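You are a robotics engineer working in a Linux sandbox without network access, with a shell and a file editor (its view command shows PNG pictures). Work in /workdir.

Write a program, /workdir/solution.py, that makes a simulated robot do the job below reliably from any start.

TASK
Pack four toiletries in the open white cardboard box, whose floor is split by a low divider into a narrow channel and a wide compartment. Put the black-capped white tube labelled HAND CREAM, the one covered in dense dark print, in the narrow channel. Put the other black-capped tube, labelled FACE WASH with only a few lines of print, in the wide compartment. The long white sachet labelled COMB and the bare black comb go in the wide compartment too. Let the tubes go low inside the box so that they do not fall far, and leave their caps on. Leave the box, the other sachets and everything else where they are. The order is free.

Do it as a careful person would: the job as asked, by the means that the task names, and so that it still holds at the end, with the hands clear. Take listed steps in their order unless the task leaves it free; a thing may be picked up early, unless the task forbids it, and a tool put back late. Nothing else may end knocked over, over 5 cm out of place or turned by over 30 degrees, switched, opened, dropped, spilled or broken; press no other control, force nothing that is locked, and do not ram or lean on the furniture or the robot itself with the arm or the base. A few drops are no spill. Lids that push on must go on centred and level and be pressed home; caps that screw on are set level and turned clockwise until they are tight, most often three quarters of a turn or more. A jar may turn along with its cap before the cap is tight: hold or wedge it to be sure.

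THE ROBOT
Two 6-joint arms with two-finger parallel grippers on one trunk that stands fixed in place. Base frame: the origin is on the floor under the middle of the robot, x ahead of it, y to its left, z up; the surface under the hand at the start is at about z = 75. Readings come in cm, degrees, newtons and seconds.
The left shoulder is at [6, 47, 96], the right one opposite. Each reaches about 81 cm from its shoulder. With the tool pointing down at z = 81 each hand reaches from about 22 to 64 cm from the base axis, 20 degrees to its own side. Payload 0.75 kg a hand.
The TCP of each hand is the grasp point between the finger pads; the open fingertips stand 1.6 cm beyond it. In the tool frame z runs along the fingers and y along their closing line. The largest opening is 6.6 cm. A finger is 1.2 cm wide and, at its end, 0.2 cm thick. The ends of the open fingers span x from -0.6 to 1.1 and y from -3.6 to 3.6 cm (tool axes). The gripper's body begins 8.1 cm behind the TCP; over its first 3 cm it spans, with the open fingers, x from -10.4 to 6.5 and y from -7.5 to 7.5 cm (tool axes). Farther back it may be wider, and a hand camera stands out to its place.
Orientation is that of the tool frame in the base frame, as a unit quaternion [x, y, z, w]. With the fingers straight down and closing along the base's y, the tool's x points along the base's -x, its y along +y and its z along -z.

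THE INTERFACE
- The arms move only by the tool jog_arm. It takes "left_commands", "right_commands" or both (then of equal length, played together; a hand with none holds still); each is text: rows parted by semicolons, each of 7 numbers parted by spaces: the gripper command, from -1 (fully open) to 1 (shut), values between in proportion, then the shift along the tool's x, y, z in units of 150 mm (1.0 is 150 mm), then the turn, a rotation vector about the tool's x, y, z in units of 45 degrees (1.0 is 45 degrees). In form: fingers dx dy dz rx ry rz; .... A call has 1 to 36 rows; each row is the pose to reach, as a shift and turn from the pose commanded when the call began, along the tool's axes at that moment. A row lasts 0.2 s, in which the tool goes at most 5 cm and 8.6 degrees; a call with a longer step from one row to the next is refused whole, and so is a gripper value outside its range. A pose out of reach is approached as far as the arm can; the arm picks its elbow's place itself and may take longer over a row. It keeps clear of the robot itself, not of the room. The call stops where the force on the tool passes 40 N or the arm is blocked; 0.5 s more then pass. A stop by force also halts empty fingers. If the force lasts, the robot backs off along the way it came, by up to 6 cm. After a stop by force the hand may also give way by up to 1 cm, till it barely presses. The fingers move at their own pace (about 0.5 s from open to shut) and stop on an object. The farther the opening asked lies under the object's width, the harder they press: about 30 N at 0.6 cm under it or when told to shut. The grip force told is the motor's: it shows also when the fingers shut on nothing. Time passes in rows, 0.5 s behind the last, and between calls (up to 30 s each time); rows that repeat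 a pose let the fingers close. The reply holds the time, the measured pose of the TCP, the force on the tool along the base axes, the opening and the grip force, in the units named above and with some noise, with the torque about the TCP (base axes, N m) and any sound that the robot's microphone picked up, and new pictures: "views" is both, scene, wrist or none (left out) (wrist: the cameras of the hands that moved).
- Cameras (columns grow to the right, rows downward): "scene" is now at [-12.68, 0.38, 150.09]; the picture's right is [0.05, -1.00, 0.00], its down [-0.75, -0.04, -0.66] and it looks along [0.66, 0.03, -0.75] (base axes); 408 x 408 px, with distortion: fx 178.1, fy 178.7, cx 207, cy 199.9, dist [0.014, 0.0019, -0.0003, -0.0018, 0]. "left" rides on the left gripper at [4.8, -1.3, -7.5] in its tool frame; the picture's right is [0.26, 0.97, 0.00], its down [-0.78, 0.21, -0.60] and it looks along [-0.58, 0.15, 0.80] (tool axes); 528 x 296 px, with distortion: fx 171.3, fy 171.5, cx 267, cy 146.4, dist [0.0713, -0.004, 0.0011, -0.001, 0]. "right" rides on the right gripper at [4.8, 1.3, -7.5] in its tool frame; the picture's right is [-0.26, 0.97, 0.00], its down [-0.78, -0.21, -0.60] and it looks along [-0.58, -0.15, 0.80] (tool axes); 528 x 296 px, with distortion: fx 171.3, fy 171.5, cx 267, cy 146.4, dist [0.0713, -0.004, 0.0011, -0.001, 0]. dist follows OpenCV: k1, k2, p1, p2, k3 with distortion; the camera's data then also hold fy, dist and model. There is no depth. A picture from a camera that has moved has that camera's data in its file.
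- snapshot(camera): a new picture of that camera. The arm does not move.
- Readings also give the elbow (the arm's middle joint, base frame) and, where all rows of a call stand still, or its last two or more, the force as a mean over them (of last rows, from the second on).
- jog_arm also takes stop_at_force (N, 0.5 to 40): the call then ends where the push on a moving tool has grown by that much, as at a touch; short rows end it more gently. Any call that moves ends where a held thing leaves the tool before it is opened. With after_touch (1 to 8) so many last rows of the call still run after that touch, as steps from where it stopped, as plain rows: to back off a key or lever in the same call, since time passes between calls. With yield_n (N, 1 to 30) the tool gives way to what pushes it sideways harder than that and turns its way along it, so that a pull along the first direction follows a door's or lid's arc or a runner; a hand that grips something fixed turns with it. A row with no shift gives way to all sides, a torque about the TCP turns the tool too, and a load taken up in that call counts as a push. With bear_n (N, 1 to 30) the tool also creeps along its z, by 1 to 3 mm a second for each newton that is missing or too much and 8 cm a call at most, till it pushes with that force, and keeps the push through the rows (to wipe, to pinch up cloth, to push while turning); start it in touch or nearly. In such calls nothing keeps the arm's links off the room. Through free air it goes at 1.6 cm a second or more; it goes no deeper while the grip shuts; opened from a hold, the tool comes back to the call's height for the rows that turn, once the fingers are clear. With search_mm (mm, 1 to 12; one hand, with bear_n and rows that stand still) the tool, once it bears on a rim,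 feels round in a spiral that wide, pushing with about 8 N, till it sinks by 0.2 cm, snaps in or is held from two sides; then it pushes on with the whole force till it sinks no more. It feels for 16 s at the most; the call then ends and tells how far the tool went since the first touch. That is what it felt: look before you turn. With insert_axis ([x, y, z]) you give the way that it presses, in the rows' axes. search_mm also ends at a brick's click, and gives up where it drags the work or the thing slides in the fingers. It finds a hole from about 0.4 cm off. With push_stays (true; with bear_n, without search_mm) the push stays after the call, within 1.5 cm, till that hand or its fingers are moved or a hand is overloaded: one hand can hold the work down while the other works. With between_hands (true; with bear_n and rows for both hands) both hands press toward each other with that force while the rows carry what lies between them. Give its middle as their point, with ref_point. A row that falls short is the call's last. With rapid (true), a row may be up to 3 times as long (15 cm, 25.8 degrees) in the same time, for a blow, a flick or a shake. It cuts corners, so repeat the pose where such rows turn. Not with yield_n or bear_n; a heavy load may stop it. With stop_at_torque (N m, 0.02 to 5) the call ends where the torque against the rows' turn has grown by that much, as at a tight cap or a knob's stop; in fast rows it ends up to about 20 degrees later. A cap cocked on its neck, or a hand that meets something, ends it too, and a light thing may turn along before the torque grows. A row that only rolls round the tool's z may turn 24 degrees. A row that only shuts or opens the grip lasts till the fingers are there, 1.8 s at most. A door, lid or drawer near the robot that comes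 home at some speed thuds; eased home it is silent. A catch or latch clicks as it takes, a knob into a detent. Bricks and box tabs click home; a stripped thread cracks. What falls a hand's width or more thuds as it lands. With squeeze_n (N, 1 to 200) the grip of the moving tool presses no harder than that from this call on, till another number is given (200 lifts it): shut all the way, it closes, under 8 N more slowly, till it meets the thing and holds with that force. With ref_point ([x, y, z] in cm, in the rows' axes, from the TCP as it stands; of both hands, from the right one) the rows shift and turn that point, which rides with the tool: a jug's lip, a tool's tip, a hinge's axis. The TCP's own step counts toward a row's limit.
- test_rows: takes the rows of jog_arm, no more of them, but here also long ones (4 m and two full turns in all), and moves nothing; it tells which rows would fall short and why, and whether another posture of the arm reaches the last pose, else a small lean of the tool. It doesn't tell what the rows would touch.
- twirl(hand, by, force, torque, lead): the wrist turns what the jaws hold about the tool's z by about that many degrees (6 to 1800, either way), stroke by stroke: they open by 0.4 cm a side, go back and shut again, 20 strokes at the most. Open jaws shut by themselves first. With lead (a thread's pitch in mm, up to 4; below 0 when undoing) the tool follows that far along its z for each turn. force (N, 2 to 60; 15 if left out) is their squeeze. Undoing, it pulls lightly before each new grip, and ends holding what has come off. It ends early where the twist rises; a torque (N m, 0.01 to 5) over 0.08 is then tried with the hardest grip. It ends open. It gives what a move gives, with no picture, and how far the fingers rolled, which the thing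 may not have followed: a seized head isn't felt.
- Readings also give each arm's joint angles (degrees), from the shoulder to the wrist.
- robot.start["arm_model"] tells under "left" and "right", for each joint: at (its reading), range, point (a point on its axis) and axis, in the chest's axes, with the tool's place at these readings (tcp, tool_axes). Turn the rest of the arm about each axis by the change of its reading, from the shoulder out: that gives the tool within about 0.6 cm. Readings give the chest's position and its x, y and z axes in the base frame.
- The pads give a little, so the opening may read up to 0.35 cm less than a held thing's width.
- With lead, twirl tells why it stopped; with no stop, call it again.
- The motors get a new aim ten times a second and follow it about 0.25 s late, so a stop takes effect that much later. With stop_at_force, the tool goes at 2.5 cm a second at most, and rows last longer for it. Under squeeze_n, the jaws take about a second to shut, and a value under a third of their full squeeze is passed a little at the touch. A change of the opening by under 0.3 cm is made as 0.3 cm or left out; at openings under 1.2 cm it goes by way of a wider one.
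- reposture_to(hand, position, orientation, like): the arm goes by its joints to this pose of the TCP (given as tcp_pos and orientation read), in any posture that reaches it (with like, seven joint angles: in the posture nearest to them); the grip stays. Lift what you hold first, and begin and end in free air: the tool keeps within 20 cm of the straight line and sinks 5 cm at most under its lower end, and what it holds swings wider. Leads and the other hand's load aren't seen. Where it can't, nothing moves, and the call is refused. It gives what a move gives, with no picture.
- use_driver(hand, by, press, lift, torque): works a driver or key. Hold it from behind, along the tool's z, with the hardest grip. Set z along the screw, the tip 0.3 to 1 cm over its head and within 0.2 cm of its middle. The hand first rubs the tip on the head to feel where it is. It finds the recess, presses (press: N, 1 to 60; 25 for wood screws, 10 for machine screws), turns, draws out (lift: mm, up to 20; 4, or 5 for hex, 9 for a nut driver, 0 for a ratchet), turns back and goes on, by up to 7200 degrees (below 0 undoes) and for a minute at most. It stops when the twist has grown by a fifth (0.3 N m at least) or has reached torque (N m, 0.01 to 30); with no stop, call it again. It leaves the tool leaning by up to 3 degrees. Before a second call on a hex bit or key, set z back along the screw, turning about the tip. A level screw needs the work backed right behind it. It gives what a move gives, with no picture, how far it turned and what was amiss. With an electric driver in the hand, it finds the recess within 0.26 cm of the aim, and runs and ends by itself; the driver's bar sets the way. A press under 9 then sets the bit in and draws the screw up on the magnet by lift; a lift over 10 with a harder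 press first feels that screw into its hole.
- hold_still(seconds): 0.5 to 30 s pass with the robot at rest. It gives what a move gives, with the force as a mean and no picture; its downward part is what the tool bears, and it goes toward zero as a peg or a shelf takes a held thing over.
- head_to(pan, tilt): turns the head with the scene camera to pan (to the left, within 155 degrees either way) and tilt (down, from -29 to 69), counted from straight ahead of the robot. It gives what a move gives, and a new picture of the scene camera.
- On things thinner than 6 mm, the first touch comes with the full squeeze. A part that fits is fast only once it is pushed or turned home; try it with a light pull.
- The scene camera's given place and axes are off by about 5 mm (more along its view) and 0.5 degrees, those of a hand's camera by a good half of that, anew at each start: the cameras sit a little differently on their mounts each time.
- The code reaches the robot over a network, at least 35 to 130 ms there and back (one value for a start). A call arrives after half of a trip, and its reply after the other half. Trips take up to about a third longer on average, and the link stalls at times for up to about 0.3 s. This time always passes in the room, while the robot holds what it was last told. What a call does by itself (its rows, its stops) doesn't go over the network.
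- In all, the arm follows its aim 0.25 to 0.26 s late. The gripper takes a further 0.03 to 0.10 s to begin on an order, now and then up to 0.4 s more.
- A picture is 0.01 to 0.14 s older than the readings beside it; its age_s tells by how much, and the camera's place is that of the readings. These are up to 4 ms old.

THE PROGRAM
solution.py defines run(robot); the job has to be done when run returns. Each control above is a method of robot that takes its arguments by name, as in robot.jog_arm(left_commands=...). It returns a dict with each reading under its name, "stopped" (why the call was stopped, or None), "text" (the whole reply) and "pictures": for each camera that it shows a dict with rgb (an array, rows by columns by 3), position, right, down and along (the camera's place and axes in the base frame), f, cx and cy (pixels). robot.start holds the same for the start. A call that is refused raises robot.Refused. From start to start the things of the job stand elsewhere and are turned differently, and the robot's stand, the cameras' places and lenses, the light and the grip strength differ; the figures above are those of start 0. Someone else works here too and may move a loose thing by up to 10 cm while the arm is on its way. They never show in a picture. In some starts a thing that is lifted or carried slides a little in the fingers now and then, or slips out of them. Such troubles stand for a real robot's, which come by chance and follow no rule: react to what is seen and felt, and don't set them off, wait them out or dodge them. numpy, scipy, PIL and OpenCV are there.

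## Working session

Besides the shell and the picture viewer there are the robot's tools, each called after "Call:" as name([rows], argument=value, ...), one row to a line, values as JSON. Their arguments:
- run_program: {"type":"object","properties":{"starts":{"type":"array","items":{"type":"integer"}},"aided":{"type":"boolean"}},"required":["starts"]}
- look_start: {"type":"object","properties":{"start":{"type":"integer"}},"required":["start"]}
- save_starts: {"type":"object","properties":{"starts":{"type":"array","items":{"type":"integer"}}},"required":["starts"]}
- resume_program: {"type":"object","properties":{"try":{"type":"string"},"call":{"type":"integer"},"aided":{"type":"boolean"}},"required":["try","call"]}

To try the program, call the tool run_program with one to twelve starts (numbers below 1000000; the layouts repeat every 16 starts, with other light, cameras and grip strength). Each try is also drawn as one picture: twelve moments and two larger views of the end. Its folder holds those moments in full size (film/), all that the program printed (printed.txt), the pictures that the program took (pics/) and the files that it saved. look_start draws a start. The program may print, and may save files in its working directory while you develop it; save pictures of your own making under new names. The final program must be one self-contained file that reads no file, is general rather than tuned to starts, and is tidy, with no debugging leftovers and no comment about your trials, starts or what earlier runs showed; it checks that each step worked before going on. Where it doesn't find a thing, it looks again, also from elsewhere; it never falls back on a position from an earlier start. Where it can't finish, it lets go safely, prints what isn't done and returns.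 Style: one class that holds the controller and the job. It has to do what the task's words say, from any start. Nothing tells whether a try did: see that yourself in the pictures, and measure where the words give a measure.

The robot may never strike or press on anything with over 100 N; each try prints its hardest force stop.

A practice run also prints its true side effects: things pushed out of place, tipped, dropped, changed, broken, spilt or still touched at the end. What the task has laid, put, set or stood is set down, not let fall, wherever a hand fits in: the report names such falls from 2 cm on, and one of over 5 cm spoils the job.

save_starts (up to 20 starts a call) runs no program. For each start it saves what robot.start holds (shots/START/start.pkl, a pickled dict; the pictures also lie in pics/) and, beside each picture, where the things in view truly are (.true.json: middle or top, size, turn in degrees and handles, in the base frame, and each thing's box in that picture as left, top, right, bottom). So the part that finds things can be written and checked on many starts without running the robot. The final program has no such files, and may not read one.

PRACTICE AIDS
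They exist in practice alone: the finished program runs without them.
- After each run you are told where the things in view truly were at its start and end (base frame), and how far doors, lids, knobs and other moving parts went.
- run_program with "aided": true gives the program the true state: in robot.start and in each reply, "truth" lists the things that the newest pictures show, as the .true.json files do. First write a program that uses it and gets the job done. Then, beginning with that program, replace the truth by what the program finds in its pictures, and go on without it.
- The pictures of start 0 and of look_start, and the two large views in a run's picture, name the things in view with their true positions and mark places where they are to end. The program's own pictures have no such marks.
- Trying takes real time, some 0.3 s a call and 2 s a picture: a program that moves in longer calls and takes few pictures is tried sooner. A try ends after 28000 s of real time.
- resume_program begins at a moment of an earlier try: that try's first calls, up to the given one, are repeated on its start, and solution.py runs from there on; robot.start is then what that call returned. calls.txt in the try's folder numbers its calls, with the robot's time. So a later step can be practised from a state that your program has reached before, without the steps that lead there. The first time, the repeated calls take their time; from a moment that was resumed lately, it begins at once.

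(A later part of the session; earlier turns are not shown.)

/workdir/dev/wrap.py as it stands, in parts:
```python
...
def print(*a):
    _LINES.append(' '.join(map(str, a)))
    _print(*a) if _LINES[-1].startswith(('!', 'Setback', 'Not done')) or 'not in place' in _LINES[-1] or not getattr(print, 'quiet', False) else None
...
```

```bash
cd /workdir && sed -n 560,1080p solution.py
```

```text
        wire_box((-10.4, -3, -13.9), (-6, 3, -9.9), 2.5), wire_box((-6, -3, -13), (-3.4, 3, -12), 3),
        wire_box((-3.4, -2.6, -17), (2, 2.6, -10), 2), wire_box((-3, -3, -23), (3, 3, -17), 2)]), axis=0)


BODY = {hand: body_points(hand) for hand in SIDE}


# ---------------------------------------------------------------- room to move

def corner_distance(aside, above):
    return np.hypot(excess(aside), excess(above)) + np.minimum(np.maximum(aside, above), 0)


def clearance(hand, tool, points, box):
    """Least distance of points of the tool, and of the forearm, from the box's walls and the robot's deck."""
    local = inv(box) @ tool
    inside = np.all(np.abs(local[..., :2, 3]) < BOX_IN, -1)[..., None]

    def from_walls(p):
        u, v = np.abs(p[..., 0]), np.abs(p[..., 1])
        aside = np.where(inside, np.minimum(BOX_IN[0] - u, BOX_IN[1] - v), np.maximum(u - BOX_OUT[0], v - BOX_OUT[1]))
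        return corner_distance(aside, p[..., 2] - RIM).min(-1)

    q = joints(hand, tool)
    elbow = shoulder(hand) + turn("zy", -SIDE[hand] * q[..., 0], q[..., 1]) @ UPPER_ARM
    forearm = np.linspace(shoulder(hand) + wrist_of(hand, tool), elbow, 10, axis=-2)
    world = apply(tool, points)
    return np.minimum.reduce([from_walls(apply(local, points)), from_walls(apply(inv(box), forearm)) - 3,
                              corner_distance(world[..., 0] - DECK_X, world[..., 2] - DECK_Z).min(-1) - 0.5])


def solid_distance(points, solids):
    """Least distance of points from solids, each a pose with its low and high corner."""
    least = np.full(points.shape[:-2], 9.0)
    for frame, low, high in solids:
        out = np.abs(apply(inv(frame), points) - np.add(low, high) / 2) - np.subtract(high, low) / 2
        least = np.minimum(least, corner_distance(np.maximum(out[..., 0], out[..., 1]), out[..., 2]).min(-1))
    return least


def crowding(distance, wanted):
    """Cost of having less room than wanted; it grows steeply below half of that."""
    return excess(1 - distance / wanted) ** 2 + 5 * excess(wanted / 2 - distance)


# ---------------------------------------------------------------- planning

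GRIP_RANGE = {"tube": (-3.2, 3.5), "sachet": (-0.4, 0.4), "comb": (-7.5, 7.5)}
# The fingers' opening before they take a thing and after they let it go. They pinch up a fold of the sachet's film.
PICK_GAP = {"tube": 5.4, "sachet": 3.6, "comb": 4.0}
FREE_GAP = {"tube": 4.2, "sachet": 4.2, "comb": 3.1}
BALANCE = {"tube": (-1.3, 0, 0.98), "sachet": (0, 0, 0.45), "comb": (-0.3, 0.1, 0.2)}
MARGIN = {"tube": 0.9, "sachet": 2.4, "comb": 0.9}
MAX_PITCH = 42
# How high over the floor the underside of a leaning thing may be at its middle when it is let go.
MAX_FALL = 4.7
TIP_X, TIP_Z = (-0.3, 0.85), 1.6
PADS = np.array([0.3, 0, 0.9])
# Each compartment's floor, from its low to its high corner.
NARROW = np.array([(-11.1, 8.15), (11.1, 11.9)])
WIDE = np.array([(-11.1, -10.6), (11.1, 4.3)])
COMPARTMENT = {"hand cream": NARROW, "sachet": WIDE, "comb": WIDE, "face wash": WIDE}


def in_box(local):
    """Whether a pose, given in the box's frame, is within its walls."""
    return bool(np.all(np.abs(local[:2, 3]) < BOX_IN))


def in_compartment(name, local):
    """Whether a thing at this pose, given in the box's frame, lies in its compartment."""
    (_, low), (_, high) = COMPARTMENT[name]
    ends = apply(local, SHAPES[KIND[name]][[0, -1], :3])
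    _, across, height = ends.mean(0)
    if COMPARTMENT[name] is NARROW:
        return in_box(local) and low + 0.8 < across < high - 0.5 and height < 2.6
    return in_box(local) and low + 0.3 < across < high - 0.3 and ends[:, 1].max() < high + 2 and height < 5


def minimise(cost, low, high, start=None, size=48, rounds=50):
    """Differential evolution; cost takes one array for each parameter."""
    rng = np.random.default_rng(0)
    crowd = rng.uniform(low, high, (5 * size, len(low)))
    if start is not None:
        crowd[:size] = np.clip(start + 0.1 * (crowd[:size] - crowd.mean(0)), low, high)
    costs = cost(*crowd.T)
    keep = np.argsort(costs)[:size]
    crowd, costs = crowd[keep], costs[keep]
    for _ in range(rounds):
        leader = crowd[np.argsort(costs)[rng.integers(size // 6, size=size)]]
        step = rng.uniform(0.3, 0.9, (size, 1)) * (leader - crowd + rng.permutation(crowd) - rng.permutation(crowd))
        trial = np.clip(crowd + step * (rng.random(crowd.shape) < 0.85), low, high)
        trial_costs = cost(*trial.T)
        better = trial_costs < costs
        crowd[better], costs[better] = trial[better], trial_costs[better]
    return float(costs.min()), crowd[np.argmin(costs)]


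def width_at(kind, spot):
    return 2 * section_at(kind, spot)[..., 3]


def grip_pose(kind, spot, pitch, flip):
    """The tool in a thing's frame: fingertips on the surface, pads on either side of the spot."""
    rotation = turn("zy", 180 * flip, -pitch) @ DOWN
    section = section_at(kind, spot)
    height = np.max([-rotation[..., 2, :] @ (x, 0, TIP_Z) for x in TIP_X], 0)
    pad = np.mean(TIP_X) * rotation[..., 0]
    pad += rotation[..., 2] * ((section[..., 2] - height - pad[..., 2]) / rotation[..., 2, 2])[..., None]
    return pose(vector(spot - pad[..., 0], section[..., 1], height), rotation)


def grip_cost(kind, spot, pitch):
    taper = np.abs(width_at(kind, spot + 0.9) - width_at(kind, spot - 0.9)) if kind == "comb" else 0
    return 0.4 * (pitch / MAX_PITCH) ** 2 + 0.012 * (spot - BALANCE[kind][0]) ** 2 + 3 * taper


def pick_cost(hand, kind, tool, box, solids):
    """Cost of coming down to this pose with open fingers."""
    fingers, body = finger_points(PICK_GAP[kind]), BODY[hand]
    points = np.vstack([fingers[::2], body])
    jutting = np.vstack([fingers[fingers[:, 2] > -2], body[np.abs(body[:, 0]) > 6.2]])
    steps = np.array([tool, raised(hand, tool, 6), raised(hand, tool, 13)])
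    return (strain(hand, steps).max(0) + 2 * crowding(clearance(hand, steps, points, box).min(0), 1.2)
            + crowding(solid_distance(apply(tool, jutting), solids), 0.6))


def lay_pose(kind, box, solids, u, v, yaw, slope, roll, lift):
    """A thing over a place of the box's floor, lift above first touch; also the height of what it touches."""
    thing = box @ pose(vector(u, v, 0), turn("zyx", yaw, slope, roll))
    points = apply(thing, HULLS[kind])
    ground = np.full(points.shape[:-1], box[2, 3] + FLOOR)
    for frame, low, high in solids:
        out = np.abs(apply(inv(frame), points) - np.add(low, high) / 2) - np.subtract(high, low) / 2
        ground = np.maximum(ground, frame[2, 3] + high[2] - 2 * excess(out[..., :2].max(-1)))
    thing[..., 2, 3] += (ground - points[..., 2]).max(-1) + lift
    return thing, ground.max(-1) - box[2, 3] - FLOOR


def lay_cost(hand, name, grip, box, solids, *place):
    """Cost of letting go there: mostly how far the thing's middle has still to fall."""
    kind = KIND[name]
    thing, pile = lay_pose(kind, box, solids, *place)
    tool = thing @ grip
    fingers = finger_points(FREE_GAP[kind])
    body = np.vstack([fingers[::2], BODY[hand]])
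    load = apply(inv(grip), HULLS[kind])
    steps = np.array([tool, *(raised(hand, tool, height) for height in (5, 10, 15))])
    room = np.minimum(clearance(hand, steps[:3], body, box).min(0), clearance(hand, steps, load, box).min(0))
    blocks = [(box, *block) for block in BLOCKS]
    tips = apply(tool, fingers[fingers[:, 2] > -2])
    fall = apply(thing, [BALANCE[kind]])[..., 0, 2] - BALANCE[kind][2] - box[2, 3] - FLOOR
    lying = apply(flat_pose(*place[:3], FLOOR), HULLS[kind])
    low, high = COMPARTMENT[name]
    if COMPARTMENT[name] is NARROW:
        fit = (0.5 * excess(0.4 - solid_distance(apply(box, lying), blocks))
               + 2 * excess(0.25 - solid_distance(apply(thing, HULLS[kind]), blocks)))
    else:
        fit = crowding(np.minimum(lying[..., :2] - low, high - lying[..., :2]).min((-2, -1)), MARGIN[kind])
        if kind != "tube":
            floor_taken = np.minimum(lying[..., 1].max(-1) - low[1], high[1] - lying[..., 1].min(-1))
            fit = fit + 0.2 * (floor_taken - width_at(kind, 5))
    stubbing = excess(0.3 - solid_distance(tips, blocks + solids)) + excess(box[2, 3] + FLOOR - tips[..., 2].min(-1))
    too_high = excess(thing[..., 2, 3] - box[2, 3] - FLOOR - MAX_FALL)
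    return (fall + 0.2 * excess(fall - pile) ** 2 - 0.3 * pile + 2.5 * np.tanh(1.5 * too_high) + fit
            + strain(hand, steps).max(0) + 2 * crowding(room, 1.2) + 3 * stubbing)


def lay_bounds(name, yaw):
    """Limits of the place, turn, slope, roll and lift of a thing that points about along yaw."""
    (u0, v0), (u1, v1) = COMPARTMENT[name]
    if COMPARTMENT[name] is NARROW:
        return (u0, (v0 + v1) / 2 - 0.1, yaw - 1, -60, -35, 0), (u1, (v0 + v1) / 2 + 0.1, yaw + 1, 60, 35, 2)
    return (u0, v0, yaw - 90, -45, -30, 0), (u1, v1, yaw + 90, 45, 30, 2)


def plan_packing(hand, name, thing, box, solids, packed):
    """The cheapest grip and place, as (cost, grip, place); with thing None, any grip may be had."""
    kind, (first, last) = KIND[name], GRIP_RANGE[KIND[name]]
    pitch_limits = (20, MAX_PITCH) if COMPARTMENT[name] is NARROW else (MAX_PITCH,)
    plans = []
    for flip, yaw, limit in itertools.product((0, 1), (0, 180), pitch_limits):
        def cost(spot, pitch, *place):
            grip = grip_pose(kind, spot, pitch, flip)
            total = grip_cost(kind, spot, pitch) + lay_cost(hand, name, grip, box, packed, *place)
            return total if thing is None else total + pick_cost(hand, kind, thing @ grip, box, solids)

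        low, high = lay_bounds(name, yaw)
        total, best = minimise(cost, (first, -limit, *low), (last, limit, *high))
        plans.append((total, (*best[:2], flip), best[2:]))
    return min(plans, key=lambda plan: plan[0])


def plan_place(hand, name, grip, box, packed, start):
    """The cheapest place for a thing as it is held, as (cost, place)."""
    low, high = lay_bounds(name, 180 * np.rint(start[2] / 180))
    return minimise(lambda *place: lay_cost(hand, name, grip, box, packed, *place), low, high, start)


def table_cost(kind, there, box, solids):
    """Cost of lying on the table too near the box, the other things or the robot."""
    points = apply(there, HULLS[kind])
    room = np.minimum(solid_distance(points, solids + [(box, *BOX_SOLID)]),
                      points[..., 0].min(-1) - max(DECK_X + 3, box[0, 3] - 40))
    return crowding(room, 2)


def plan_relay(giver, taker, kind, thing, second, box, solids):
    """A grip and a free place on the table from where the taker gets the second grip, as (cost, grip, pose)."""
    first, last = GRIP_RANGE[kind]
    plans = []
    for flip in (0, 1):
        def cost(spot, pitch, x, y, yaw):
            grip, there = grip_pose(kind, spot, pitch, flip), flat_pose(x, y, yaw)
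            return (grip_cost(kind, spot, pitch) + pick_cost(giver, kind, thing @ grip, box, solids)
                    + pick_cost(giver, kind, there @ grip, box, solids) + table_cost(kind, there, box, solids)
                    + pick_cost(taker, kind, there @ second, box, solids) + 0.002 * np.abs(y - box[1, 3]))

        total, best = minimise(cost, (first, -MAX_PITCH, DECK_X, box[1, 3] - 25, -180),
                               (last, MAX_PITCH, box[0, 3], box[1, 3] + 20, 180), size=72)
        plans.append((total, (*best[:2], flip), flat_pose(*best[2:])))
    return min(plans, key=lambda plan: plan[0])


def rake_pose(kind, across, pitch, flip):
    """The tool in a thing's frame: both fingertips so far beside its middle line, and down to their first touch."""
    x, y, z, half_width, half_height, _ = section_at(kind, BALANCE[kind][0])
    tool = pose(vector(x, across, 0), turn("zy", 90 + 180 * flip, -pitch) @ DOWN) @ pose((-np.mean(TIP_X), 0, -TIP_Z))
    points = apply(tool, finger_points(PICK_GAP[kind]))
    bulge = np.sqrt(excess(1 - ((points[..., 1] - y) / half_width) ** 2))
    tool[..., 2, 3] += (z * (bulge > 0) + half_height * bulge - points[..., 2]).max(-1)
    return tool


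def plan_raking(hand, kind, thing, box, solids):
    """A touch with which to draw a thing sideways to where it can be gripped, as (cost, touch, pose)."""
    grips = [grip_pose(kind, 0, 0, flip) for flip in (0, 1)]
    plans = []
    for side, flip in itertools.product((-1, 1), (0, 1)):
        def raking(behind, pitch, way):
            return rake_pose(kind, -side * behind, pitch, flip), thing @ pose(vector(0, side * way, 0))

        def cost(behind, pitch, way):
            touch, there = raking(behind, pitch, way)
            gripping = [pick_cost(taker, kind, there @ grip, box, solids) for taker in SIDE for grip in grips]
            halfway = solid_distance(apply((thing + there) / 2, HULLS[kind]), solids)
            return (apply(touch, [(0, 0, TIP_Z)])[..., 0, 2] ** 2 + 0.03 * behind + 0.05 * np.abs(way - 9)
                    + pick_cost(hand, kind, thing @ touch, box, solids) + table_cost(kind, there, box, solids)
                    + pick_cost(hand, kind, there @ touch, box, solids) + 20 * excess(-halfway) + np.min(gripping, 0))

        total, best = minimise(cost, (0.5, -MAX_PITCH, 3), (4.5, MAX_PITCH, 14))
        plans.append((total, *raking(*best)))
    return min(plans, key=lambda plan: plan[0])


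def plan_rest(hand, kind, grip, origin, box, solids):
    """A pose on the table, near the origin and as flat as the hand allows, for a thing as it is held."""
    x0, y0, yaw0 = *origin[:2, 3], yaw_of(origin)

    def resting(x, y, yaw, slope):
        there = pose(vector(x, y, 0), turn("zy", yaw, slope))
        there[..., 2, 3] = TABLE_Z - apply(there, HULLS[kind])[..., 2].min(-1)
        return there

    def cost(x, y, yaw, slope):
        tool = resting(x, y, yaw, slope) @ grip
        return (np.abs(slope) / 20 + 0.03 * np.hypot(x - x0, y - y0) + 0.001 * np.abs(yaw - yaw0)
                + crowding(apply(tool, BODY[hand])[..., 2].min(-1) - TABLE_Z, 3)
                + pick_cost(hand, kind, tool, box, solids) + table_cost(kind, flat_pose(x, y, yaw), box, solids))

    low, high = (DECK_X, y0 - 15, yaw0 - 180, -70), (box[0, 3] + 10, y0 + 15, yaw0 + 180, 70)
    return resting(*minimise(cost, low, high, (x0, y0, yaw0, 0), size=72)[1])


def plan_view(hand, picture, mount, targets, distance, box, now):
    """A pose from which the hand's camera sees the targets past its open fingers, as (cost, pose)."""
    free = np.pad(1 - finger_mask(picture, mount, OPEN), 1).astype(np.uint8)
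    margin = cv2.distanceTransform(free, cv2.DIST_L2, 3) - cv2.distanceTransform(1 - free, cv2.DIST_L2, 3)
    points = np.vstack([finger_points(OPEN)[::4], BODY[hand]])
    middle = targets.mean(0)
    local = apply(inv(box), targets)

    def tool_at(x, y, z, yaw, pitch):
        return pose(vector(x, y, z), turn("zy", yaw, -pitch) @ DOWN)

    def cost(*parameters):
        tool = tool_at(*parameters)
        camera = tool @ mount
        uv = project(picture, apply(inv(camera), targets))[0]
        within = np.clip(uv, 0, np.subtract(free.shape[::-1], 3))
        short = excess(12 - sample(margin, within + 1)) + np.abs(uv - within).sum(-1)
        ray = (inv(box) @ camera)[:, None, :3, 3] - local
        at_rim = local[:, :2] + ray[..., :2] * ((RIM - local[:, 2]) / np.maximum(ray[..., 2], 1))[..., None]
        walled = (np.abs(local[:, :2]) < BOX_IN).all(-1) * excess(np.abs(at_rim) - BOX_IN).max(-1)
        return (3 * np.tanh(short / 40 + walled / 3).mean(-1) + 3 * strain(hand, tool)
                + 3 * crowding(clearance(hand, tool, points, box), 3.5) + 0.3 * (parameters[4] / 45) ** 2
                + (np.linalg.norm(camera[:, :3, 3] - middle, axis=1) / distance - 1) ** 2
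                + 0.001 * np.abs(joints(hand, tool) - now).max(-1))

    total, best = minimise(cost, (*(middle[:2] - 25), TABLE_Z + 9, -180, -25),
                           (*(middle[:2] + 25), TABLE_Z + 35, 180, 50))
    return total, tool_at(*best)


def find_slide(picture, blocked, to_camera, held, pattern):
    """How a tube has slid and swung in the tool's frame since its print gave this pattern, and how well it matches."""
    strokes, tone = lettering(picture, blocked), channels(picture)[1]

    def moved(x, z, swing, skew):
        return pose(PADS + vector(x, 0, z), turn("yz", swing, skew)) @ pose(-PADS)

    def likeness(*slide):
        return print_pattern(picture, strokes, to_camera @ moved(*slide) @ held) @ pattern

    def cost(x, z, swing, skew):
        return (0.05 * (x ** 2 + z ** 2) + 0.02 * ((swing / 50) ** 2 + (skew / 5) ** 2) - likeness(x, z, swing, skew)
                - 0.6 * cap_contrast(picture, tone, blocked, to_camera @ moved(x, z, swing, skew) @ held))

    slide = np.zeros(4)
    if likeness(*slide) < 0.5:
        heavy_end_down = np.sign(PADS[0] - apply(held, [BALANCE["tube"]])[0, 0])
        least, best = min((minimise(cost, (-2, -1, swing - 20, -8), (2, 1, swing + 20, 8), size=120, rounds=30)
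                           for swing in heavy_end_down * np.arange(0, 90, 25)), key=lambda found: found[0])
        if least < min(-0.45, cost(*slide) - 0.2):
            slide = best
    return moved(*slide), -cost(*slide)


# ---------------------------------------------------------------- the controller and the job

# Prior spreads (cm, degrees) of the six numbers that are estimated for each of these.
SPREAD = {"left joints": (1.2, 1.2, 1.5, 3.5, 2.5, 3), "left": (0.2, 0.2, 0.2, 0.5, 0.5, 0.5),
          "right joints": (1.2, 1.2, 1.5, 3.5, 2.5, 3), "right": (0.2, 0.2, 0.2, 0.5, 0.5, 0.5),
          "scene": (0.7, 0.7, 0.7, 0.5, 0.5, 0.5), "box": (1.5, 1.5, 0.02, 0.05, 0.05, 3),
          **{name: (1.5, 1.5, 0.05, 0.5, 0.5, 5) for name in KIND}}
PART = {key: slice(6 * i, 6 * i + 6) for i, key in enumerate(SPREAD)}
JUST_TAKEN = (0.2, 0.15, 0.1, 2, 0.5, 2.5)
IN_HAND = (0.5, 0.15, 0.3, 4, 5, 3)
IN_BOX = (1.2, 0.8, 0.4, 6, 6, 5)
UNMOVED = (0.3, 0.3, 0.1, 2, 2, 2)
# By how many degrees a command has to lead each joint to turn it down and up; the robot refines these as it moves.
LEADS = np.array([(-0.2, -2.8, -0.7, -0.3, -0.55, -0.3), (0.2, -0.5, 0.35, 0.3, 0.15, 0.3)])
LEAD_PLAY = np.array([0.4, 1.6, 1.0, 0.5, 0.6, 0.5])
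RELUCTANCE = np.array([0.01, 0.02, 0.01, 0.003, 0.003, 0.001])
SQUEEZE = {"tube": 27, "sachet": 28, "comb": 20}
# How far the fingertips are sent into the table, and how far a held thing may hang.
PRESS = {"tube": 0.3, "sachet": 0.6, "comb": 0.42}
LET_GO_AT = {"tube": -0.3, "sachet": 0.8, "comb": -0.3}
SAG = {"tube": 8.0, "sachet": 4.0, "comb": 3.0}
# Shut fingers that read less than this, with what the pads give under the squeeze, hold nothing.
EMPTY_GAP, PAD_GIVE = 0.15, 0.003
# Least scores of a search, and least supports of a fit.
FOUND, FOUND_IN_BOX = {"box": 0.1, "tube": 0.6, "sachet": 0.66, "comb": 0.66}, 0.4
SEEN, TRACKED, FROM_INSIDE = 0.6, 0.45, 0.35
SEEN_IN_BOX = {"hand cream": 0.5, "face wash": 0.35, "sachet": 0.3, "comb": 0.5}
# The part of the table in which the arms can reach into a box, from its low to its high corner.
WORKPLACE = ((38, -28), (82, 38))
HEAD_POSES = ((2, 50), (14, 44), (-12, 44), (2, 36))
ATTEMPTS, ROUNDS = 4, 3
# A plan that costs more than this strains the arm or leaves it no room.
MAX_COST, MAX_RELAY_COST = 14, 8
# A thing whose laying has become so much dearer than planned is better taken anew.
WORSE = 2


class Setback(Exception):
    """A step did not work; the thing is looked for anew."""


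class Packer:
    """Finds the box and the four things, and packs them one by one under the eye of the hand cameras.

    One Kalman filter holds the errors of the joint readings and of the scene camera, and the poses of the box and
    the things. Every picture updates it by a fit of known outlines.
    """

    def __init__(self, robot):
        self.robot = robot
        self.troubles = Setback, robot.Refused, np.linalg.LinAlgError
        self.now = dict(robot.start)
        self.pictures = dict(robot.start["pictures"])
        self.command = {}
        self.leads = {hand: LEADS.copy() for hand in SIDE}
        self.fingers = dict.fromkeys(SIDE, -1.0)
        self.parked = dict.fromkeys(SIDE, False)
        self.mounts = {hand: [] for hand in SIDE}
        self.calibrated = set()
        self.x = np.zeros(6 * len(SPREAD))
        self.cov = np.diag(np.concatenate(list(SPREAD.values())) ** 2)
        self.base = {}
        self.holder = {}
        self.pattern = None
        self.tubes_known = False
        self.origin = {}
        self.altered = set()
        self.misses = dict.fromkeys(KIND, 0)
        self.packed = []

    # ------------------------------------------------------------ what is known

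    def reading(self, hand):
        return pose(self.now[f"{hand}_tcp_pos"], Rotation.from_quat(self.now[f"{hand}_orientation"]).as_matrix())

    def angles(self, hand):
        return np.delete(self.now[f"{hand}_joint angles"], 2).astype(float)

    def gap(self, hand):
        return self.now[f"{hand}_finger_gap"]

    def empty(self, hand):
        return self.gap(hand) + PAD_GIVE * self.now[f"{hand}_grasp_force"] < EMPTY_GAP

    def tool(self, hand, x=None):
        """Where the tool truly is."""
        x, q = self.x if x is None else x, self.angles(hand)
        error = difference(forward(hand, q + x[PART[f"{hand} joints"]]), forward(hand, q))
        return nudged(self.reading(hand), error + x[PART[hand]])

    def mount(self, hand):
        shift = np.median(self.mounts[hand], 0) if self.mounts[hand] else np.zeros(3)
        return pose(shift) @ self.pictures[hand]["mount"]

    def eye(self, camera, x=None):
        x = self.x if x is None else x
        if camera == "scene":
            return nudged(camera_pose(self.pictures[camera]), x[PART[camera]])
        return self.tool(camera, x) @ self.mount(camera)

    def where(self, name, x=None):
        x = self.x if x is None else x
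        if name in self.holder:
            return self.tool(self.holder[name], x) @ nudged(np.eye(4), x[PART[name]]) @ self.base[name]
        return nudged(self.base[name], x[PART[name]])

    def grip(self, name):
        """The tool in the frame of the thing that it holds."""
        return inv(self.where(name)) @ self.tool(self.holder[name])

    def solids(self, names):
        return [(self.where(name), HULLS[KIND[name]].min(0), HULLS[KIND[name]].max(0)) for name in names]

    def others(self, name):
        return [other for other in KIND if other != name and other in self.base]

    def suppose(self, name, here, spread=None):
        """Start the estimate of a pose afresh."""
        part = PART[name]
        self.base[name], self.x[part] = here, 0
        self.cov[part], self.cov[:, part] = 0, 0
        self.cov[part, part] = np.diag(np.square(SPREAD[name] if spread is None else spread))

    def doubt(self, key, spread):
        self.cov[PART[key], PART[key]] += np.diag(np.square(spread))

    # ------------------------------------------------------------ seeing

    def keep_picture(self, hand, picture):
        self.pictures[hand] = dict(picture, mount=inv(self.reading(hand)) @ camera_pose(picture))

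    def look(self, hand):
        """Take a picture with a hand's camera; empty fingers show how the camera sits on the hand."""
        self.stand(hand, views="wrist")
        self.keep_picture(hand, self.now["pictures"][hand])
        picture = self.pictures[hand]
        if self.gap(hand) > 3.8 and hand not in self.holder.values() and len(self.mounts[hand]) < 9:
            edges = finger_edges(self.gap(hand))
            shift, _, support = register(picture, lambda eye: edges, lambda x: inv(pose(x) @ picture["mount"]),
                                         [0.25] * 3, search=16)
            if support > 0.5:
                self.mounts[hand].append(shift)

    def cover(self, camera, name):
        """The part of a picture where the fingers, a held thing or packed things may hide the named one."""
        picture = self.pictures[camera]
        if camera == "scene":
            return np.zeros(picture["rgb"].shape[:2], np.float32)
        mask = finger_mask(picture, self.mount(camera), self.gap(camera))
        above = self.packed if name == "sachet" else []
        if name in self.packed:
            above = self.packed[self.packed.index(name) + 1:]
        for other in above + [held for held, hand in self.holder.items() if hand == camera and held != name]:
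            mask = np.maximum(mask, thing_mask(picture, inv(self.eye(camera)) @ self.where(other), KIND[other]))
        return mask

    def shows_black(self, camera, name, x, trusted):
        """Whether a lying thing's black part is black where the estimate x puts it; shadows and ledges are not.

        Where the pose is trusted already, that part may be dim or hidden.
        """
        if KIND.get(name) not in BLACK or name in self.holder:
            return True
        picture, eye, to_box = self.pictures[camera], self.eye(camera, x), inv(self.where("box", x))
        *patches, contrast = BLACK[KIND[name]]
        tones = []
        for patch in patches:
            points = apply(self.where(name, x), patch)
            uv, seen = project(picture, apply(inv(eye), points))
            seen &= sample(self.cover(camera, name), uv)[:, 0] < 0.5
            seen &= ~hidden(apply(to_box, points), (to_box @ eye)[:3, 3], WALLS + BLOCKS)
            if seen.mean() < 0.2:
                return trusted
            tones.append(np.median(sample(channels(picture)[1], uv)[seen]))
        return tones[1] - tones[0] > contrast * (0.5 if trusted else 1)

    def fit(self, camera, name, trusted):
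        """Fit a thing's outline to the last picture: the support, and the estimates that would follow."""
        def to_camera(x):
            return inv(self.eye(camera, x)) @ self.where(name, x)

        def model(eye):
            if name == "box":
                return box_model(eye)
            edges, to_box = outline(KIND[name], eye, name in self.altered), inv(self.where("box")) @ self.where(name)
            return edges[~hidden(apply(to_box, edges[:, :3]), apply(to_box, [eye])[0], WALLS + BLOCKS)]

        here, slope = to_camera(self.x), np.zeros((6, len(self.x)))
        for key in {camera, f"{camera} joints", name} & set(PART):
            for i in range(len(self.x))[PART[key]]:
                slope[:, i] = difference(to_camera(self.x + 0.01 * np.eye(len(self.x))[i]), here) / 0.01
        gain = self.cov @ slope.T @ np.linalg.inv(np.linalg.cholesky(slope @ self.cov @ slope.T)).T
        z, information, support = register(self.pictures[camera], model, lambda z: to_camera(self.x + gain @ z),
```

```bash
cd /workdir && sed -n 1080,1360p solution.py
```

```text
        z, information, support = register(self.pictures[camera], model, lambda z: to_camera(self.x + gain @ z),
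                                           np.ones(6), self.cover(camera, name), 9 if camera == "scene" else 40)
        x, cov = self.x + gain @ z, self.cov - gain @ (np.eye(6) - np.linalg.inv(information)) @ gain.T
        return support * (z @ z < 30 and self.shows_black(camera, name, x, trusted)), x, cov

    def observe(self, camera, name, needed=SEEN):
        support, x, cov = self.fit(camera, name, trusted=True)
        if support >= needed:
            self.x, self.cov = x, cov
        return support >= needed

    def observe_any(self, camera, name, poses, spread=None, needed=SEEN):
        """Of several supposed poses of a thing, go on with the one that fits best; the comb may lie either side up."""
        def assume(here, altered):
            self.suppose(name, here, spread)
            self.altered = self.altered - {name} | ({name} if altered else set())

        sides = (False, True) if name == "comb" and name not in self.holder else (name in self.altered,)
        fits = []
        for case in itertools.product(poses, sides):
            assume(*case)
            fits.append((*self.fit(camera, name, trusted=False), case))
        support, x, cov, case = max(fits, key=lambda fit: fit[0])
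        assume(*case)
        if support >= needed:
            self.x, self.cov = x, cov
        return support >= needed

    def view_plan(self, hand, targets, distance):
        return plan_view(hand, self.pictures[hand], self.mount(hand), targets, distance,
                         self.where("box"), self.angles(hand))

    def view(self, hand, targets, distance):
        """Take a picture of these points with the hand's camera."""
        self.fingers[hand] = -1.0
        self.travel(hand, self.view_plan(hand, targets, distance)[1])
        self.look(hand)

    # ------------------------------------------------------------ moving

    def update(self, reply):
        before = {hand: self.angles(hand) for hand in SIDE}
        self.now.update(reply)
        for hand in SIDE:
            keep, part = np.exp(-np.abs(self.angles(hand) - before[hand]).max() / 40), PART[hand]
            self.x[part] *= keep
            self.cov[part] *= keep
            self.cov[:, part] *= keep
            self.doubt(hand, np.multiply(SPREAD[hand], np.sqrt(1 - keep ** 2)))

    def reposture(self, hand, aim):
        """Command joint angles outright; this also makes the command known again after a stop."""
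        goal = forward(hand, aim)
        self.update(self.robot.reposture_to(hand=hand, position=goal[:3, 3].tolist(),
                                            orientation=Rotation.from_matrix(goal[:3, :3]).as_quat().tolist(),
                                            like=np.insert(aim, 2, 0).tolist()))
        self.command[hand] = joints(hand, self.reading(hand)) if self.now["stopped"] else aim

    def send(self, hand, aims, **options):
        """Command joint angles, a row for each; tells whether all of them were played."""
        for first in range(0, len(aims), 36):
            batch = np.array(aims[first:first + 36])
            steps = inv(forward(hand, self.command[hand])) @ forward(hand, batch)
            rows = np.c_[np.full(len(batch), self.fingers[hand]), steps[:, :3, 3] / 15,
                         Rotation.from_matrix(steps[:, :3, :3]).as_rotvec(degrees=True) / 45]
            text = "; ".join(" ".join(f"{value:.6f}" for value in row) for row in rows)
            self.update(self.robot.jog_arm(**{f"{hand}_commands": text}, **options))
            self.command[hand] = batch[-1]
            if self.now["stopped"] or "out of reach" in self.now["text"]:
                self.reposture(hand, self.angles(hand) + self.leads[hand].mean(0))
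                return False
        return True

    def stand(self, hand, rows=1, **options):
        for _ in range(5):
            if self.send(hand, [self.command[hand]] * rows, **options):
                return

    def needed_angles(self, hand, goal):
        """The joint readings at which the tool truly is at the goal."""
        return joints(hand, nudged(goal, -self.x[PART[hand]])) - self.x[PART[f"{hand} joints"]]

    def follow(self, hand, route, pace, learn):
        """Go through joint readings, easing in at the end; each command leads its joint by the friction."""
        leads, last = self.leads[hand], self.angles(hand)
        lead, way = np.clip(self.command[hand] - last, *(leads + [[-1], [1]])), np.zeros(6, int)
        readings, aims = [last], [self.command[hand]]
        for q in np.maximum(route, JOINT_LOW - 4):
            moving = np.abs(q - last) > 0.07
            way = np.where(moving, np.sign(q - last), way).astype(int)
            lead = np.where(moving, np.where(way > 0, leads[1], leads[0]), lead)
            q = np.where(moving, q, last)
            readings += [last, q]
            aims += [last + lead, q + lead]
            last = q
        readings, aims = np.array(readings), np.array(aims)
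        rows = np.cumsum(np.r_[0, np.maximum(row_count(hand, readings) / pace, row_count(hand, aims)) + 1e-6])
        times = rows[-1] - np.r_[0, 0.15, 0.45, np.arange(1.05, rows[-1], 1)][::-1]
        done = self.send(hand, np.array([np.interp(times[times > 0], rows, column) for column in aims.T]).T)
        if done and learn:
            leads[(way + 1) // 2, range(6)] += 0.6 * np.abs(way) * (last - self.angles(hand))
            np.clip(leads, LEADS - LEAD_PLAY, LEADS + LEAD_PLAY, out=leads)
        return done

    def drive(self, hand, route, pace=1.0, learn=True):
        """Follow joint readings to their end.

        A stretched arm's friction can stop a call: then go on more slowly. Unless the hand is on its way up,
        something may also be in the way, so give up soon.
        """
        self.parked[hand] = False
        patience = 10
        while not self.follow(hand, route, pace, learn):
            self.stand(hand, 6 if hand in self.holder.values() else 1)
            self.feel_hold(hand)
            ways = forward(hand, np.array(route))[:, :3, 3] - self.reading(hand)[:3, 3]
            nearest = np.argmin(np.linalg.norm(ways, axis=1) + 0.1 * np.abs(route - self.angles(hand)).max(1))
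            patience -= 1 if ways[nearest:nearest + 3, 2].mean() > 0.3 else 4
            if patience <= 0:
                raise Setback(f"the {hand} arm does not get on")
            route, pace = route[nearest:], max(0.6 * pace, 0.2)

    def trace(self, hand, path, pace=1.0):
        """Move the tool through poses."""
        self.drive(hand, [self.needed_angles(hand, tool) for tool in path], pace)

    def glide(self, hand, goal):
        """Move the tool straight to a pose nearby."""
        start = self.tool(hand)
        step = difference(goal, start)
        count = int(max(np.linalg.norm(step[:3]) / 2, np.linalg.norm(step[3:]) / 4)) + 1
        self.trace(hand, [nudged(start, step * (k + 1) / count) for k in range(count)], 0.5)

    def rise(self, hand, height):
        self.trace(hand, raised(hand, self.tool(hand), along(0, height, 1.5)[1:]), 0.5)

    def correct(self, hand, goal, learn=True):
        """A short move to the goal that turns the joints little and minds the place more than the tilt."""
        q, weight = self.angles(hand), np.array([1, 1, 1, 0.2, 0.2, 0.2])
        slope = np.array([weight * difference(forward(hand, q + e), forward(hand, q - e)) for e in 0.5 * np.eye(6)]).T
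        miss = weight * difference(goal, self.tool(hand))
        step = np.linalg.solve(slope.T @ slope + np.diag(RELUCTANCE), slope.T @ miss)
        self.drive(hand, [q + step], 0.25, learn)

    def settle(self, hand, goal, tolerance, slack=0.0, tries=4):
        """Bring the tool to a pose; its height may stay off by the slack."""
        for _ in range(tries):
            miss = difference(goal, self.tool(hand))
            miss[2] -= np.clip(miss[2], -slack, slack)
            if np.linalg.norm(miss[:3]) < tolerance and np.linalg.norm(miss[3:]) < 2.5:
                break
            if np.linalg.norm(miss[:3]) > 2 or np.linalg.norm(miss[3:]) > 4:
                self.glide(hand, goal)
            else:
                self.correct(hand, nudged(self.tool(hand), miss))

    def feel_hold(self, hand):
        """Check by the fingers' gap that a load is still there."""
        for name in [name for name in self.holder if self.holder[name] == hand]:
            if self.empty(hand):
                here = self.where(name)
                del self.holder[name]
                self.suppose(name, flat_pose(*here[:2, 3], yaw_of(here)))
                raise Setback(f"the {name} slipped out")

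    def carried_points(self, hand):
        loads = [apply(inv(self.grip(name)), HULLS[KIND[name]] - (0, 0, sag))
                 for name in self.holder if self.holder[name] == hand for sag in (0, SAG[KIND[name]])]
        return np.vstack([finger_points(OPEN)[::2], BODY[hand], *loads])

    def travel(self, hand, goal):
        """Rise as far as is needed to cross over to the goal, and come down on it."""
        for other in SIDE:
            if other != hand:
                self.park(other)
        start, points, box = self.tool(hand), self.carried_points(hand), self.where("box")
        routes = []
        for level in min(start[2, 3], goal[2, 3]) + np.arange(0, 34, 3):
            up, down = excess(level - start[2, 3]), excess(level - goal[2, 3])
            a, b = joints(hand, raised(hand, start, up)), joints(hand, raised(hand, goal, down))
            cross = forward(hand, np.linspace(a, b, int(np.abs(a - b).max() / 3) + 2))
            room = min(clearance(hand, cross, points, box).min(), apply(cross, points)[..., 2].min() - TABLE_Z - 1.5)
            routes.append((min(room, 2.5) - 0.001 * level, up, cross, down))
            if room >= 2.5:
                break
        _, up, cross, down = max(routes, key=lambda route: route[0])
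        self.trace(hand, [*raised(hand, start, np.arange(2, up, 2)), *cross,
                          *raised(hand, goal, np.arange(0, down, 2)[::-1])])

    def parking_pose(self, hand):
        return pose((27, 45 * SIDE[hand], 105), DOWN)

    def park(self, hand):
        if not self.parked[hand]:
            self.parked[hand] = True
            self.travel(hand, self.parking_pose(hand))
            self.parked[hand] = True

    def open_to(self, hand, gap):
        self.fingers[hand] = float(np.clip(1 - 2 * gap / OPEN, -1, 1))
        self.stand(hand, 2)

    # ------------------------------------------------------------ finding

    def begin(self):
        """Take both arms out of the scene camera's way."""
        for hand in SIDE:
            self.keep_picture(hand, self.pictures[hand])
        for hand in SIDE:
            self.reposture(hand, joints(hand, self.parking_pose(hand)))
            self.parked[hand] = True

    def find_box(self):
        """Find the box in the head's view, turning the head if need be; what is in the box goes along with it."""
        for hand in SIDE:
            self.park(hand)
        inside = {name: inv(self.where("box")) @ self.where(name) for name in self.packed}
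        known = self.base.copy(), self.x.copy(), self.cov.copy()
        for pan, tilt in HEAD_POSES:
            self.update(self.robot.head_to(pan=pan, tilt=tilt))
            picture = self.pictures["scene"] = self.now["pictures"]["scene"]
            self.doubt("scene", np.multiply(SPREAD["scene"], 0.3))
            score, x, y, yaw = search(picture, inv(flat_pose(0, 0, 0)) @ self.eye("scene"), BOX_OUTLINE, *WORKPLACE,
                                      np.arange(-45, 46, 3.0))[0]
            poses = [flat_pose(x, y, yaw), flat_pose(x, y, yaw + 180)]
            if score > FOUND["box"] and self.observe_any("scene", "box", poses, None, TRACKED):
                for name, here in inside.items():
                    self.suppose(name, self.where("box") @ here, IN_BOX)
                return
        self.base, self.x, self.cov = known
        raise Setback("the box is not to be seen")

    def sightings(self, camera, name):
        """Poses at which the last picture may show the thing, on the table or in the box, the clearest first."""
        picture, box, kind = self.pictures[camera], self.where("box"), KIND[name]
        eye, cover = self.eye(camera), self.cover(camera, None)
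        edges = outline(kind, np.array([0, 0, 100.0]), name in self.altered)[::2]
        areas = [(flat_pose(0, 0, 0), (DECK_X, box[1, 3] - 42), (box[0, 3] + 12, box[1, 3] + 45),
                  box_mask(picture, inv(eye) @ box), FOUND[kind])]
        if camera != "scene":
            areas += [(box @ pose((0, 0, z)), -BOX_IN, BOX_IN, 1 - opening_mask(picture, inv(eye) @ box), FOUND_IN_BOX)
                      for z in (FLOOR, 2.0)]
        found = []
        for frame, low, high, blocked, needed in areas:
            matches = search(picture, inv(frame) @ eye, edges, low, high, np.arange(0, 360, 5.0),
                             np.maximum(cover, blocked), None if camera == "scene" else BLACK.get(kind))
            found += [(score - needed, frame @ flat_pose(*place, 0)) for score, *place in matches if score > needed]
        return [here for _, here in sorted(found, key=lambda entry: -entry[0]) if self.plausible(name, here)]

    def plausible(self, name, here):
        """A match is false where it is the other tube, or where ledges of the box or their shadows make it."""
        local = inv(self.where("box")) @ here
        if in_box(local):
            floors = (WIDE, NARROW) if KIND[name] == "tube" else (WIDE,)
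            on_floor = any(low + 0.8 < local[1, 3] < high - 0.8 for (_, low), (_, high) in floors)
            if not (in_compartment(name, local) if name == "sachet" else on_floor or abs(local[1, 0]) > 0.25):
                return False
        return not any(np.linalg.norm((self.where(other) - here)[:2, 3]) < 2.5
                       for other in self.others(name) if KIND[other] == KIND[name])

    def calibrate(self, hand):
        """Learn the arm's joint errors from two views of the box."""
        for attempt in range(2):
            if hand in self.calibrated:
                return
            if attempt:
                self.find_box()
            for height, distance in ((RIM, 32), (2.55, 28)):
                self.view(hand, apply(self.where("box"), BOX_EDGES[BOX_EDGES[:, 2] == height][::12, :3]), distance)
                if self.observe(hand, "box"):
                    self.calibrated.add(hand)
        if hand not in self.calibrated:
            raise Setback(f"the {hand} camera does not find the box")

    def survey_of(self, targets, distance):
        """Look at these points with the hand that is readier and gets the better view; returns that hand."""
        hand = min(SIDE, key=lambda hand: self.view_plan(hand, targets, distance)[0] + 0.15 * self.parked[hand]
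                   + 0.3 * (hand not in self.calibrated) + 0.005 * np.linalg.norm(shoulder(hand) - targets.mean(0)))
        self.calibrate(hand)
        self.view(hand, targets, distance)
        self.observe(hand, "box")
```

```bash
cd /workdir && sed -n 1360,1640p solution.py
```

```text
        self.observe(hand, "box")
        return hand

    def inspect(self, name, needed=SEEN):
        """Look at a thing from close by; returns the hand that saw it, or None."""
        here = self.where(name)
        inside = in_box(inv(self.where("box")) @ here)
        hand = self.survey_of(apply(here, HULLS[KIND[name]]), 24 if inside else 19)
        poses = [here] if KIND[name] == "sachet" else [here, here @ pose(rotation=turn("z", 180))]
        return hand if self.observe_any(hand, name, poses, IN_BOX if inside else None, needed) else None

    def find(self, name):
        """Look for a thing from the head, round its last place, then all over; returns the hand that saw it."""
        patch = np.array(list(itertools.product((-7, 0, 7), (-9, 0, 9), (0,))), float)
        spots = [apply(inv(self.where("box")), [self.where(name)[:3, 3]])[0, :2]] if name in self.base else []
        self.base.pop(name, None)
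        self.find_box()
        for spot in [None, *spots, (0, 0), (4, 6), (-4, -6), (-22, 12), (-22, -12), (-8, -26), (-8, 28)]:
            camera = "scene" if spot is None else self.survey_of(apply(self.where("box"), patch + (*spot, FLOOR)), 28)
            for here in self.sightings(camera, name)[:2]:
                self.suppose(name, here)
                if (hand := self.inspect(name)) and self.plausible(name, self.where(name)):
                    return hand
                del self.base[name]
        raise Setback(f"the {name} is nowhere to be seen")

    def survey(self):
        """Find the box and the things in the head's view; which tube is which is still open."""
        self.find_box()
        for name in KIND:
            for here in self.sightings("scene", name)[:1]:
                self.suppose(name, here)

    def tell_tubes(self):
        """Look at both tubes from close by, and name them by how densely they are printed."""
        prints = {}
        for name in ("hand cream", "face wash"):
            hand = name in self.base and self.inspect(name) or self.find(name)
            prints[name] = print_share(self.pictures[hand], inv(self.eye(hand)) @ self.where(name))
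        if max(prints.values()) < 1.4 * min(prints.values()):
            raise Setback("the tubes look alike")
        sparse, dense = (self.where(tube) for tube in sorted(prints, key=prints.get))
        self.suppose("face wash", sparse)
        self.suppose("hand cream", dense)
        self.tubes_known = True

    def in_place(self, name):
        return in_compartment(name, inv(self.where("box")) @ self.where(name))

    # ------------------------------------------------------------ handling

    def reach_for(self, hand, name, touch, must_see=True):
        """Bring open fingers down to a pose given in the thing's frame, watching the thing on the way."""
        kind = KIND[name]
        self.calibrate(hand)
        self.fingers[hand] = 1 - 2 * PICK_GAP[kind] / OPEN
        self.travel(hand, raised(hand, self.where(name) @ touch, 9))
        for height, tolerance, strict in ((4, 0.5, False), (1.5, 0.15, must_see)):
            self.look(hand)
            self.doubt(name, (0.4, 0.4, 0, 0, 0, 2))
            if not self.observe(hand, name, TRACKED) and strict:
                raise Setback(f"the {name} is not where it was")
            goal = self.where(name) @ touch
            self.settle(hand, raised(hand, goal, height), tolerance, 0.5)
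        self.correct(hand, raised(hand, goal, -PRESS[kind] - 0.2 * min(self.misses[name], 2)), learn=False)

    def rake(self, name):
        """Draw a thing that lies too near the box or the robot for a grip into the open."""
        plans = {hand: plan_raking(hand, KIND[name], self.where(name), self.where("box"),
                                   self.solids(self.others(name))) for hand in SIDE}
        hand = min(plans, key=lambda hand: plans[hand][0])
        cost, touch, there = plans[hand]
        if cost > MAX_RELAY_COST:
            raise Setback(f"no hand gets at the {name}")
        self.reach_for(hand, name, touch, must_see=False)
        self.glide(hand, raised(hand, there @ touch, -PRESS[KIND[name]]))
        self.suppose(name, there)
        self.rise(hand, 6)

    def pick(self, hand, name, grip):
        kind = KIND[name]
        self.reach_for(hand, name, grip_pose(kind, *grip))
        self.fingers[hand] = 1.0
        self.stand(hand, 3, squeeze_n=SQUEEZE[kind])
        if kind == "sachet":
            self.altered.add(name)
        if self.empty(hand) or abs(self.gap(hand) - (kind != "sachet") * width_at(kind, grip[0]) + 0.1) > 0.7:
            self.misses[name] += 1
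            self.open_to(hand, PICK_GAP[kind])
            raise Setback(f"the fingers missed the {name}")
        self.origin[name] = self.where(name)
        self.holder[name] = hand
        self.suppose(name, inv(grip_pose(kind, *grip)), JUST_TAKEN)
        self.look(hand)
        if kind != "sachet":
            self.observe(hand, name)
        if kind == "tube":
            picture = self.pictures[hand]
            self.pattern = print_pattern(picture, lettering(picture, self.cover(hand, name)),
                                         inv(self.eye(hand)) @ self.where(name))
        self.rise(hand, 6)
        self.look(hand)
        if not self.check_hold(hand, name):
            self.regrip(name)

    def regrip(self, name):
        """Ask for a new grip, unless that has been tried often enough."""
        self.misses[name] += 1
        if self.misses[name] < 3:
            raise Setback(f"the {name} does not sit well in the fingers")

    def check_hold(self, hand, name):
        """See how a thing sits in the fingers: a tube by its print, the comb by its outline; the sachet is felt."""
        self.feel_hold(hand)
        held, picture = inv(self.grip(name)), self.pictures[hand]
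        if KIND[name] == "tube":
            slide, match = find_slide(picture, self.cover(hand, name), inv(self.mount(hand)), held, self.pattern)
            self.suppose(name, slide @ held, JUST_TAKEN)
            return match > 0.3
        self.suppose(name, held, IN_HAND)
        return name == "sachet" or self.observe(hand, name, SEEN_IN_BOX["comb"])

    def release(self, hand, name, rest, spread):
        """Open the fingers and lift them off; the thing should have come to rest at this pose."""
        self.open_to(hand, FREE_GAP["sachet"] if name == "sachet" else self.gap(hand) + 1.0)
        del self.holder[name]
        self.suppose(name, rest, spread)
        self.rise(hand, 10)

    def put_down(self, hand, name, there):
        goal = there @ self.grip(name)
        self.travel(hand, raised(hand, goal, 5))
        self.settle(hand, raised(hand, goal, 1.5), 0.4, 0.5)
        self.correct(hand, raised(hand, goal, LET_GO_AT[KIND[name]]), learn=False)
        self.release(hand, name, flat_pose(*there[:2, 3], yaw_of(there)), None)

    def lay(self, hand, name, place, planned):
        """Carry a thing into the box, correcting its place by what the hand's camera sees on the way down."""
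        kind = KIND[name]

        def replan(place):
            box, packed = self.where("box"), self.solids(self.packed)
            cost, place = plan_place(hand, name, self.grip(name), box, packed, place)
            if cost > MAX_COST:
                raise Setback(f"the {name} cannot be laid as it is held")
            if cost > planned + WORSE:
                self.regrip(name)
            return place, lay_pose(kind, box, packed, *place)[0] @ self.grip(name)

        def look():
            self.look(hand)
            if not self.check_hold(hand, name) and kind == "tube":
                self.regrip(name)

        for attempt in range(2):
            place, goal = replan(place)
            self.travel(hand, raised(hand, goal, 17))
            look()
            self.doubt("box", (0.15, 0.15, 0, 0, 0, 0.4))
            if self.observe(hand, "box") or attempt:
                break
            self.find_box()
        place, goal = replan(place)
        self.settle(hand, raised(hand, goal, 15), 0.6, 2.5)
        self.trace(hand, raised(hand, goal, np.arange(13, 6, -2)), 0.5)
        look()
        if not self.observe(hand, "box", FROM_INSIDE):
            raise Setback("the box is not where it was")
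        place, goal = replan(place)
        self.settle(hand, raised(hand, goal, 1.5), 0.2, 0.5)
        self.correct(hand, raised(hand, goal, LET_GO_AT[kind]), learn=False)
        self.feel_hold(hand)
        lying = lay_pose(kind, self.where("box"), self.solids(self.packed), *place[:3], 0, 0, 0)[0]
        self.release(hand, name, lying, IN_BOX)
        self.look(hand)
        self.observe(hand, "box")
        if not (self.observe(hand, name, SEEN_IN_BOX[name]) or self.inspect(name, SEEN_IN_BOX[name])):
            raise Setback(f"the {name} is not where it was laid")

    def pack(self, name):
        """Plan and do one move into the box, by way of the table if no single grip serves well."""
        kind, thing, box = KIND[name], self.where(name), self.where("box")
        solids, packed = self.solids(self.others(name)) + [(box, *block) for block in BLOCKS], self.solids(self.packed)
        plans = {hand: plan_packing(hand, name, thing, box, solids, packed) for hand in SIDE}
        hand = min(plans, key=lambda hand: plans[hand][0])
        cost, grip, place = plans[hand]
        if cost > 3:
            ideal = {hand: plan_packing(hand, name, None, box, solids, packed) for hand in SIDE}
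            taker = min(ideal, key=lambda hand: ideal[hand][0])
            if ideal[taker][0] + 1 < cost:
                second = grip_pose(kind, *ideal[taker][1])
                relays = {giver: plan_relay(giver, taker, kind, thing, second, box, solids) for giver in SIDE}
                giver = min(relays, key=lambda hand: relays[hand][0])
                if relays[giver][0] < MAX_RELAY_COST and relays[giver][0] + ideal[taker][0] + 0.5 < cost:
                    self.pick(giver, name, relays[giver][1])
                    self.put_down(giver, name, relays[giver][2])
                    hand, (cost, grip, place) = taker, ideal[taker]
                elif cost > MAX_COST > ideal[taker][0]:
                    self.rake(name)
                    raise Setback(f"the {name} had to be drawn into the open")
        if cost > MAX_COST:
            raise Setback(f"no hand gets the {name} into the box")
        self.pick(hand, name, grip)
        self.lay(hand, name, place, cost)

    def let_go(self):
        """Set whatever is still in the fingers down near where it was taken; a hand that stays blocked just opens."""
        for blocked in (False, False, False, True):
            for name, hand in list(self.holder.items()):
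                with contextlib.suppress(*self.troubles):
                    self.feel_hold(hand)
                    if blocked:
                        self.release(hand, name, self.origin[name], None)
                    else:
                        self.put_down(hand, name, plan_rest(hand, KIND[name], self.grip(name), self.origin[name],
                                                            self.where("box"), self.solids(self.others(name))))

    # ------------------------------------------------------------ the job

    def see_to(self, name):
        """Get one thing into its compartment, looking for it anew after each setback."""
        for attempt in range(ATTEMPTS):
            try:
                if KIND[name] == "tube" and not self.tubes_known:
                    self.tell_tubes()
                elif attempt or name not in self.base or not self.inspect(name):
                    self.find(name)
                if not self.in_place(name):
                    self.pack(name)
                if not self.in_place(name):
                    raise Setback(f"the {name} has not come to rest in its compartment")
                self.packed.append(name)
                return
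            except self.troubles as setback:
                print(f"Setback: {setback}.")
                self.let_go()

    def review(self):
        """Look into the box once more, and strike off what has left its compartment."""
        if not self.packed:
            return
        hand = self.survey_of(np.vstack([apply(self.where(name), HULLS[KIND[name]][::3]) for name in self.packed]), 24)
        unseen = []
        for name in self.packed:
            for spread, needed in ((UNMOVED, SEEN_IN_BOX[name]), (IN_BOX, SEEN)):
                self.suppose(name, self.where(name), spread)
                if self.observe(hand, name, needed):
                    break
            else:
                unseen.append(name)
        if unseen:
            self.find_box()
        for name in list(self.packed):
            if not self.in_place(name) or name in unseen and self.sightings("scene", name):
                self.packed.remove(name)

    def run(self):
        self.begin()
        for _ in range(ROUNDS):
            try:
                if "box" not in self.base:
                    self.survey()
                for name in COMPARTMENT:
                    if name not in self.packed:
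                        self.see_to(name)
                self.review()
            except self.troubles as setback:
                print(f"Setback: {setback}.")
            if len(self.packed) == len(KIND):
                break
        for hand in SIDE:
            with contextlib.suppress(*self.troubles):
                self.park(hand)
        for name in KIND:
            if name not in self.packed:
                print(f"Not done: the {name} is not in its compartment.")


def run(robot):
    Packer(robot).run()
```

```bash
cd /workdir && python3 - <<'E'
import ast,re,collections
src=open('solution.py').read()
t=ast.parse(src)
names=set()
for n in t.body:
    if isinstance(n,(ast.FunctionDef,ast.ClassDef)): names.add(n.name)
    if isinstance(n,ast.ClassDef):
        for m in n.body:
            if isinstance(m,ast.FunctionDef): names.add(m.name)
    if isinstance(n,ast.Assign):
        for tg in n.targets:
            for x in ast.walk(tg):
                if isinstance(x,ast.Name): names.add(x.id)
for n in sorted(names):
    c=len(re.findall(r'\b'+re.escape(n)+r'\b',src))
    if c<2: print('unused',n)
# unused locals/args
for f in ast.walk(t):
    if isinstance(f,ast.FunctionDef):
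        st={x.id for x in ast.walk(f) if isinstance(x,ast.Name) and isinstance(x.ctx,ast.Store)}|{a.arg for a in f.args.args}
        ld={x.id for x in ast.walk(f) if isinstance(x,ast.Name) and isinstance(x.ctx,ast.Load)}
        u=st-ld-{'_','self'}
        if u: print(f.name,u)
for a in sorted(set(re.findall(r'self\.(\w+)',src))):
    if len(re.findall(r'\b'+a+r'\b',src))<2: print('attr',a)
E
md5sum solution.py; cp solution.py dev/final_v1.py
```

```text
unused __init__
fcb31317e9468c3fde2886511da48911  solution.py
```

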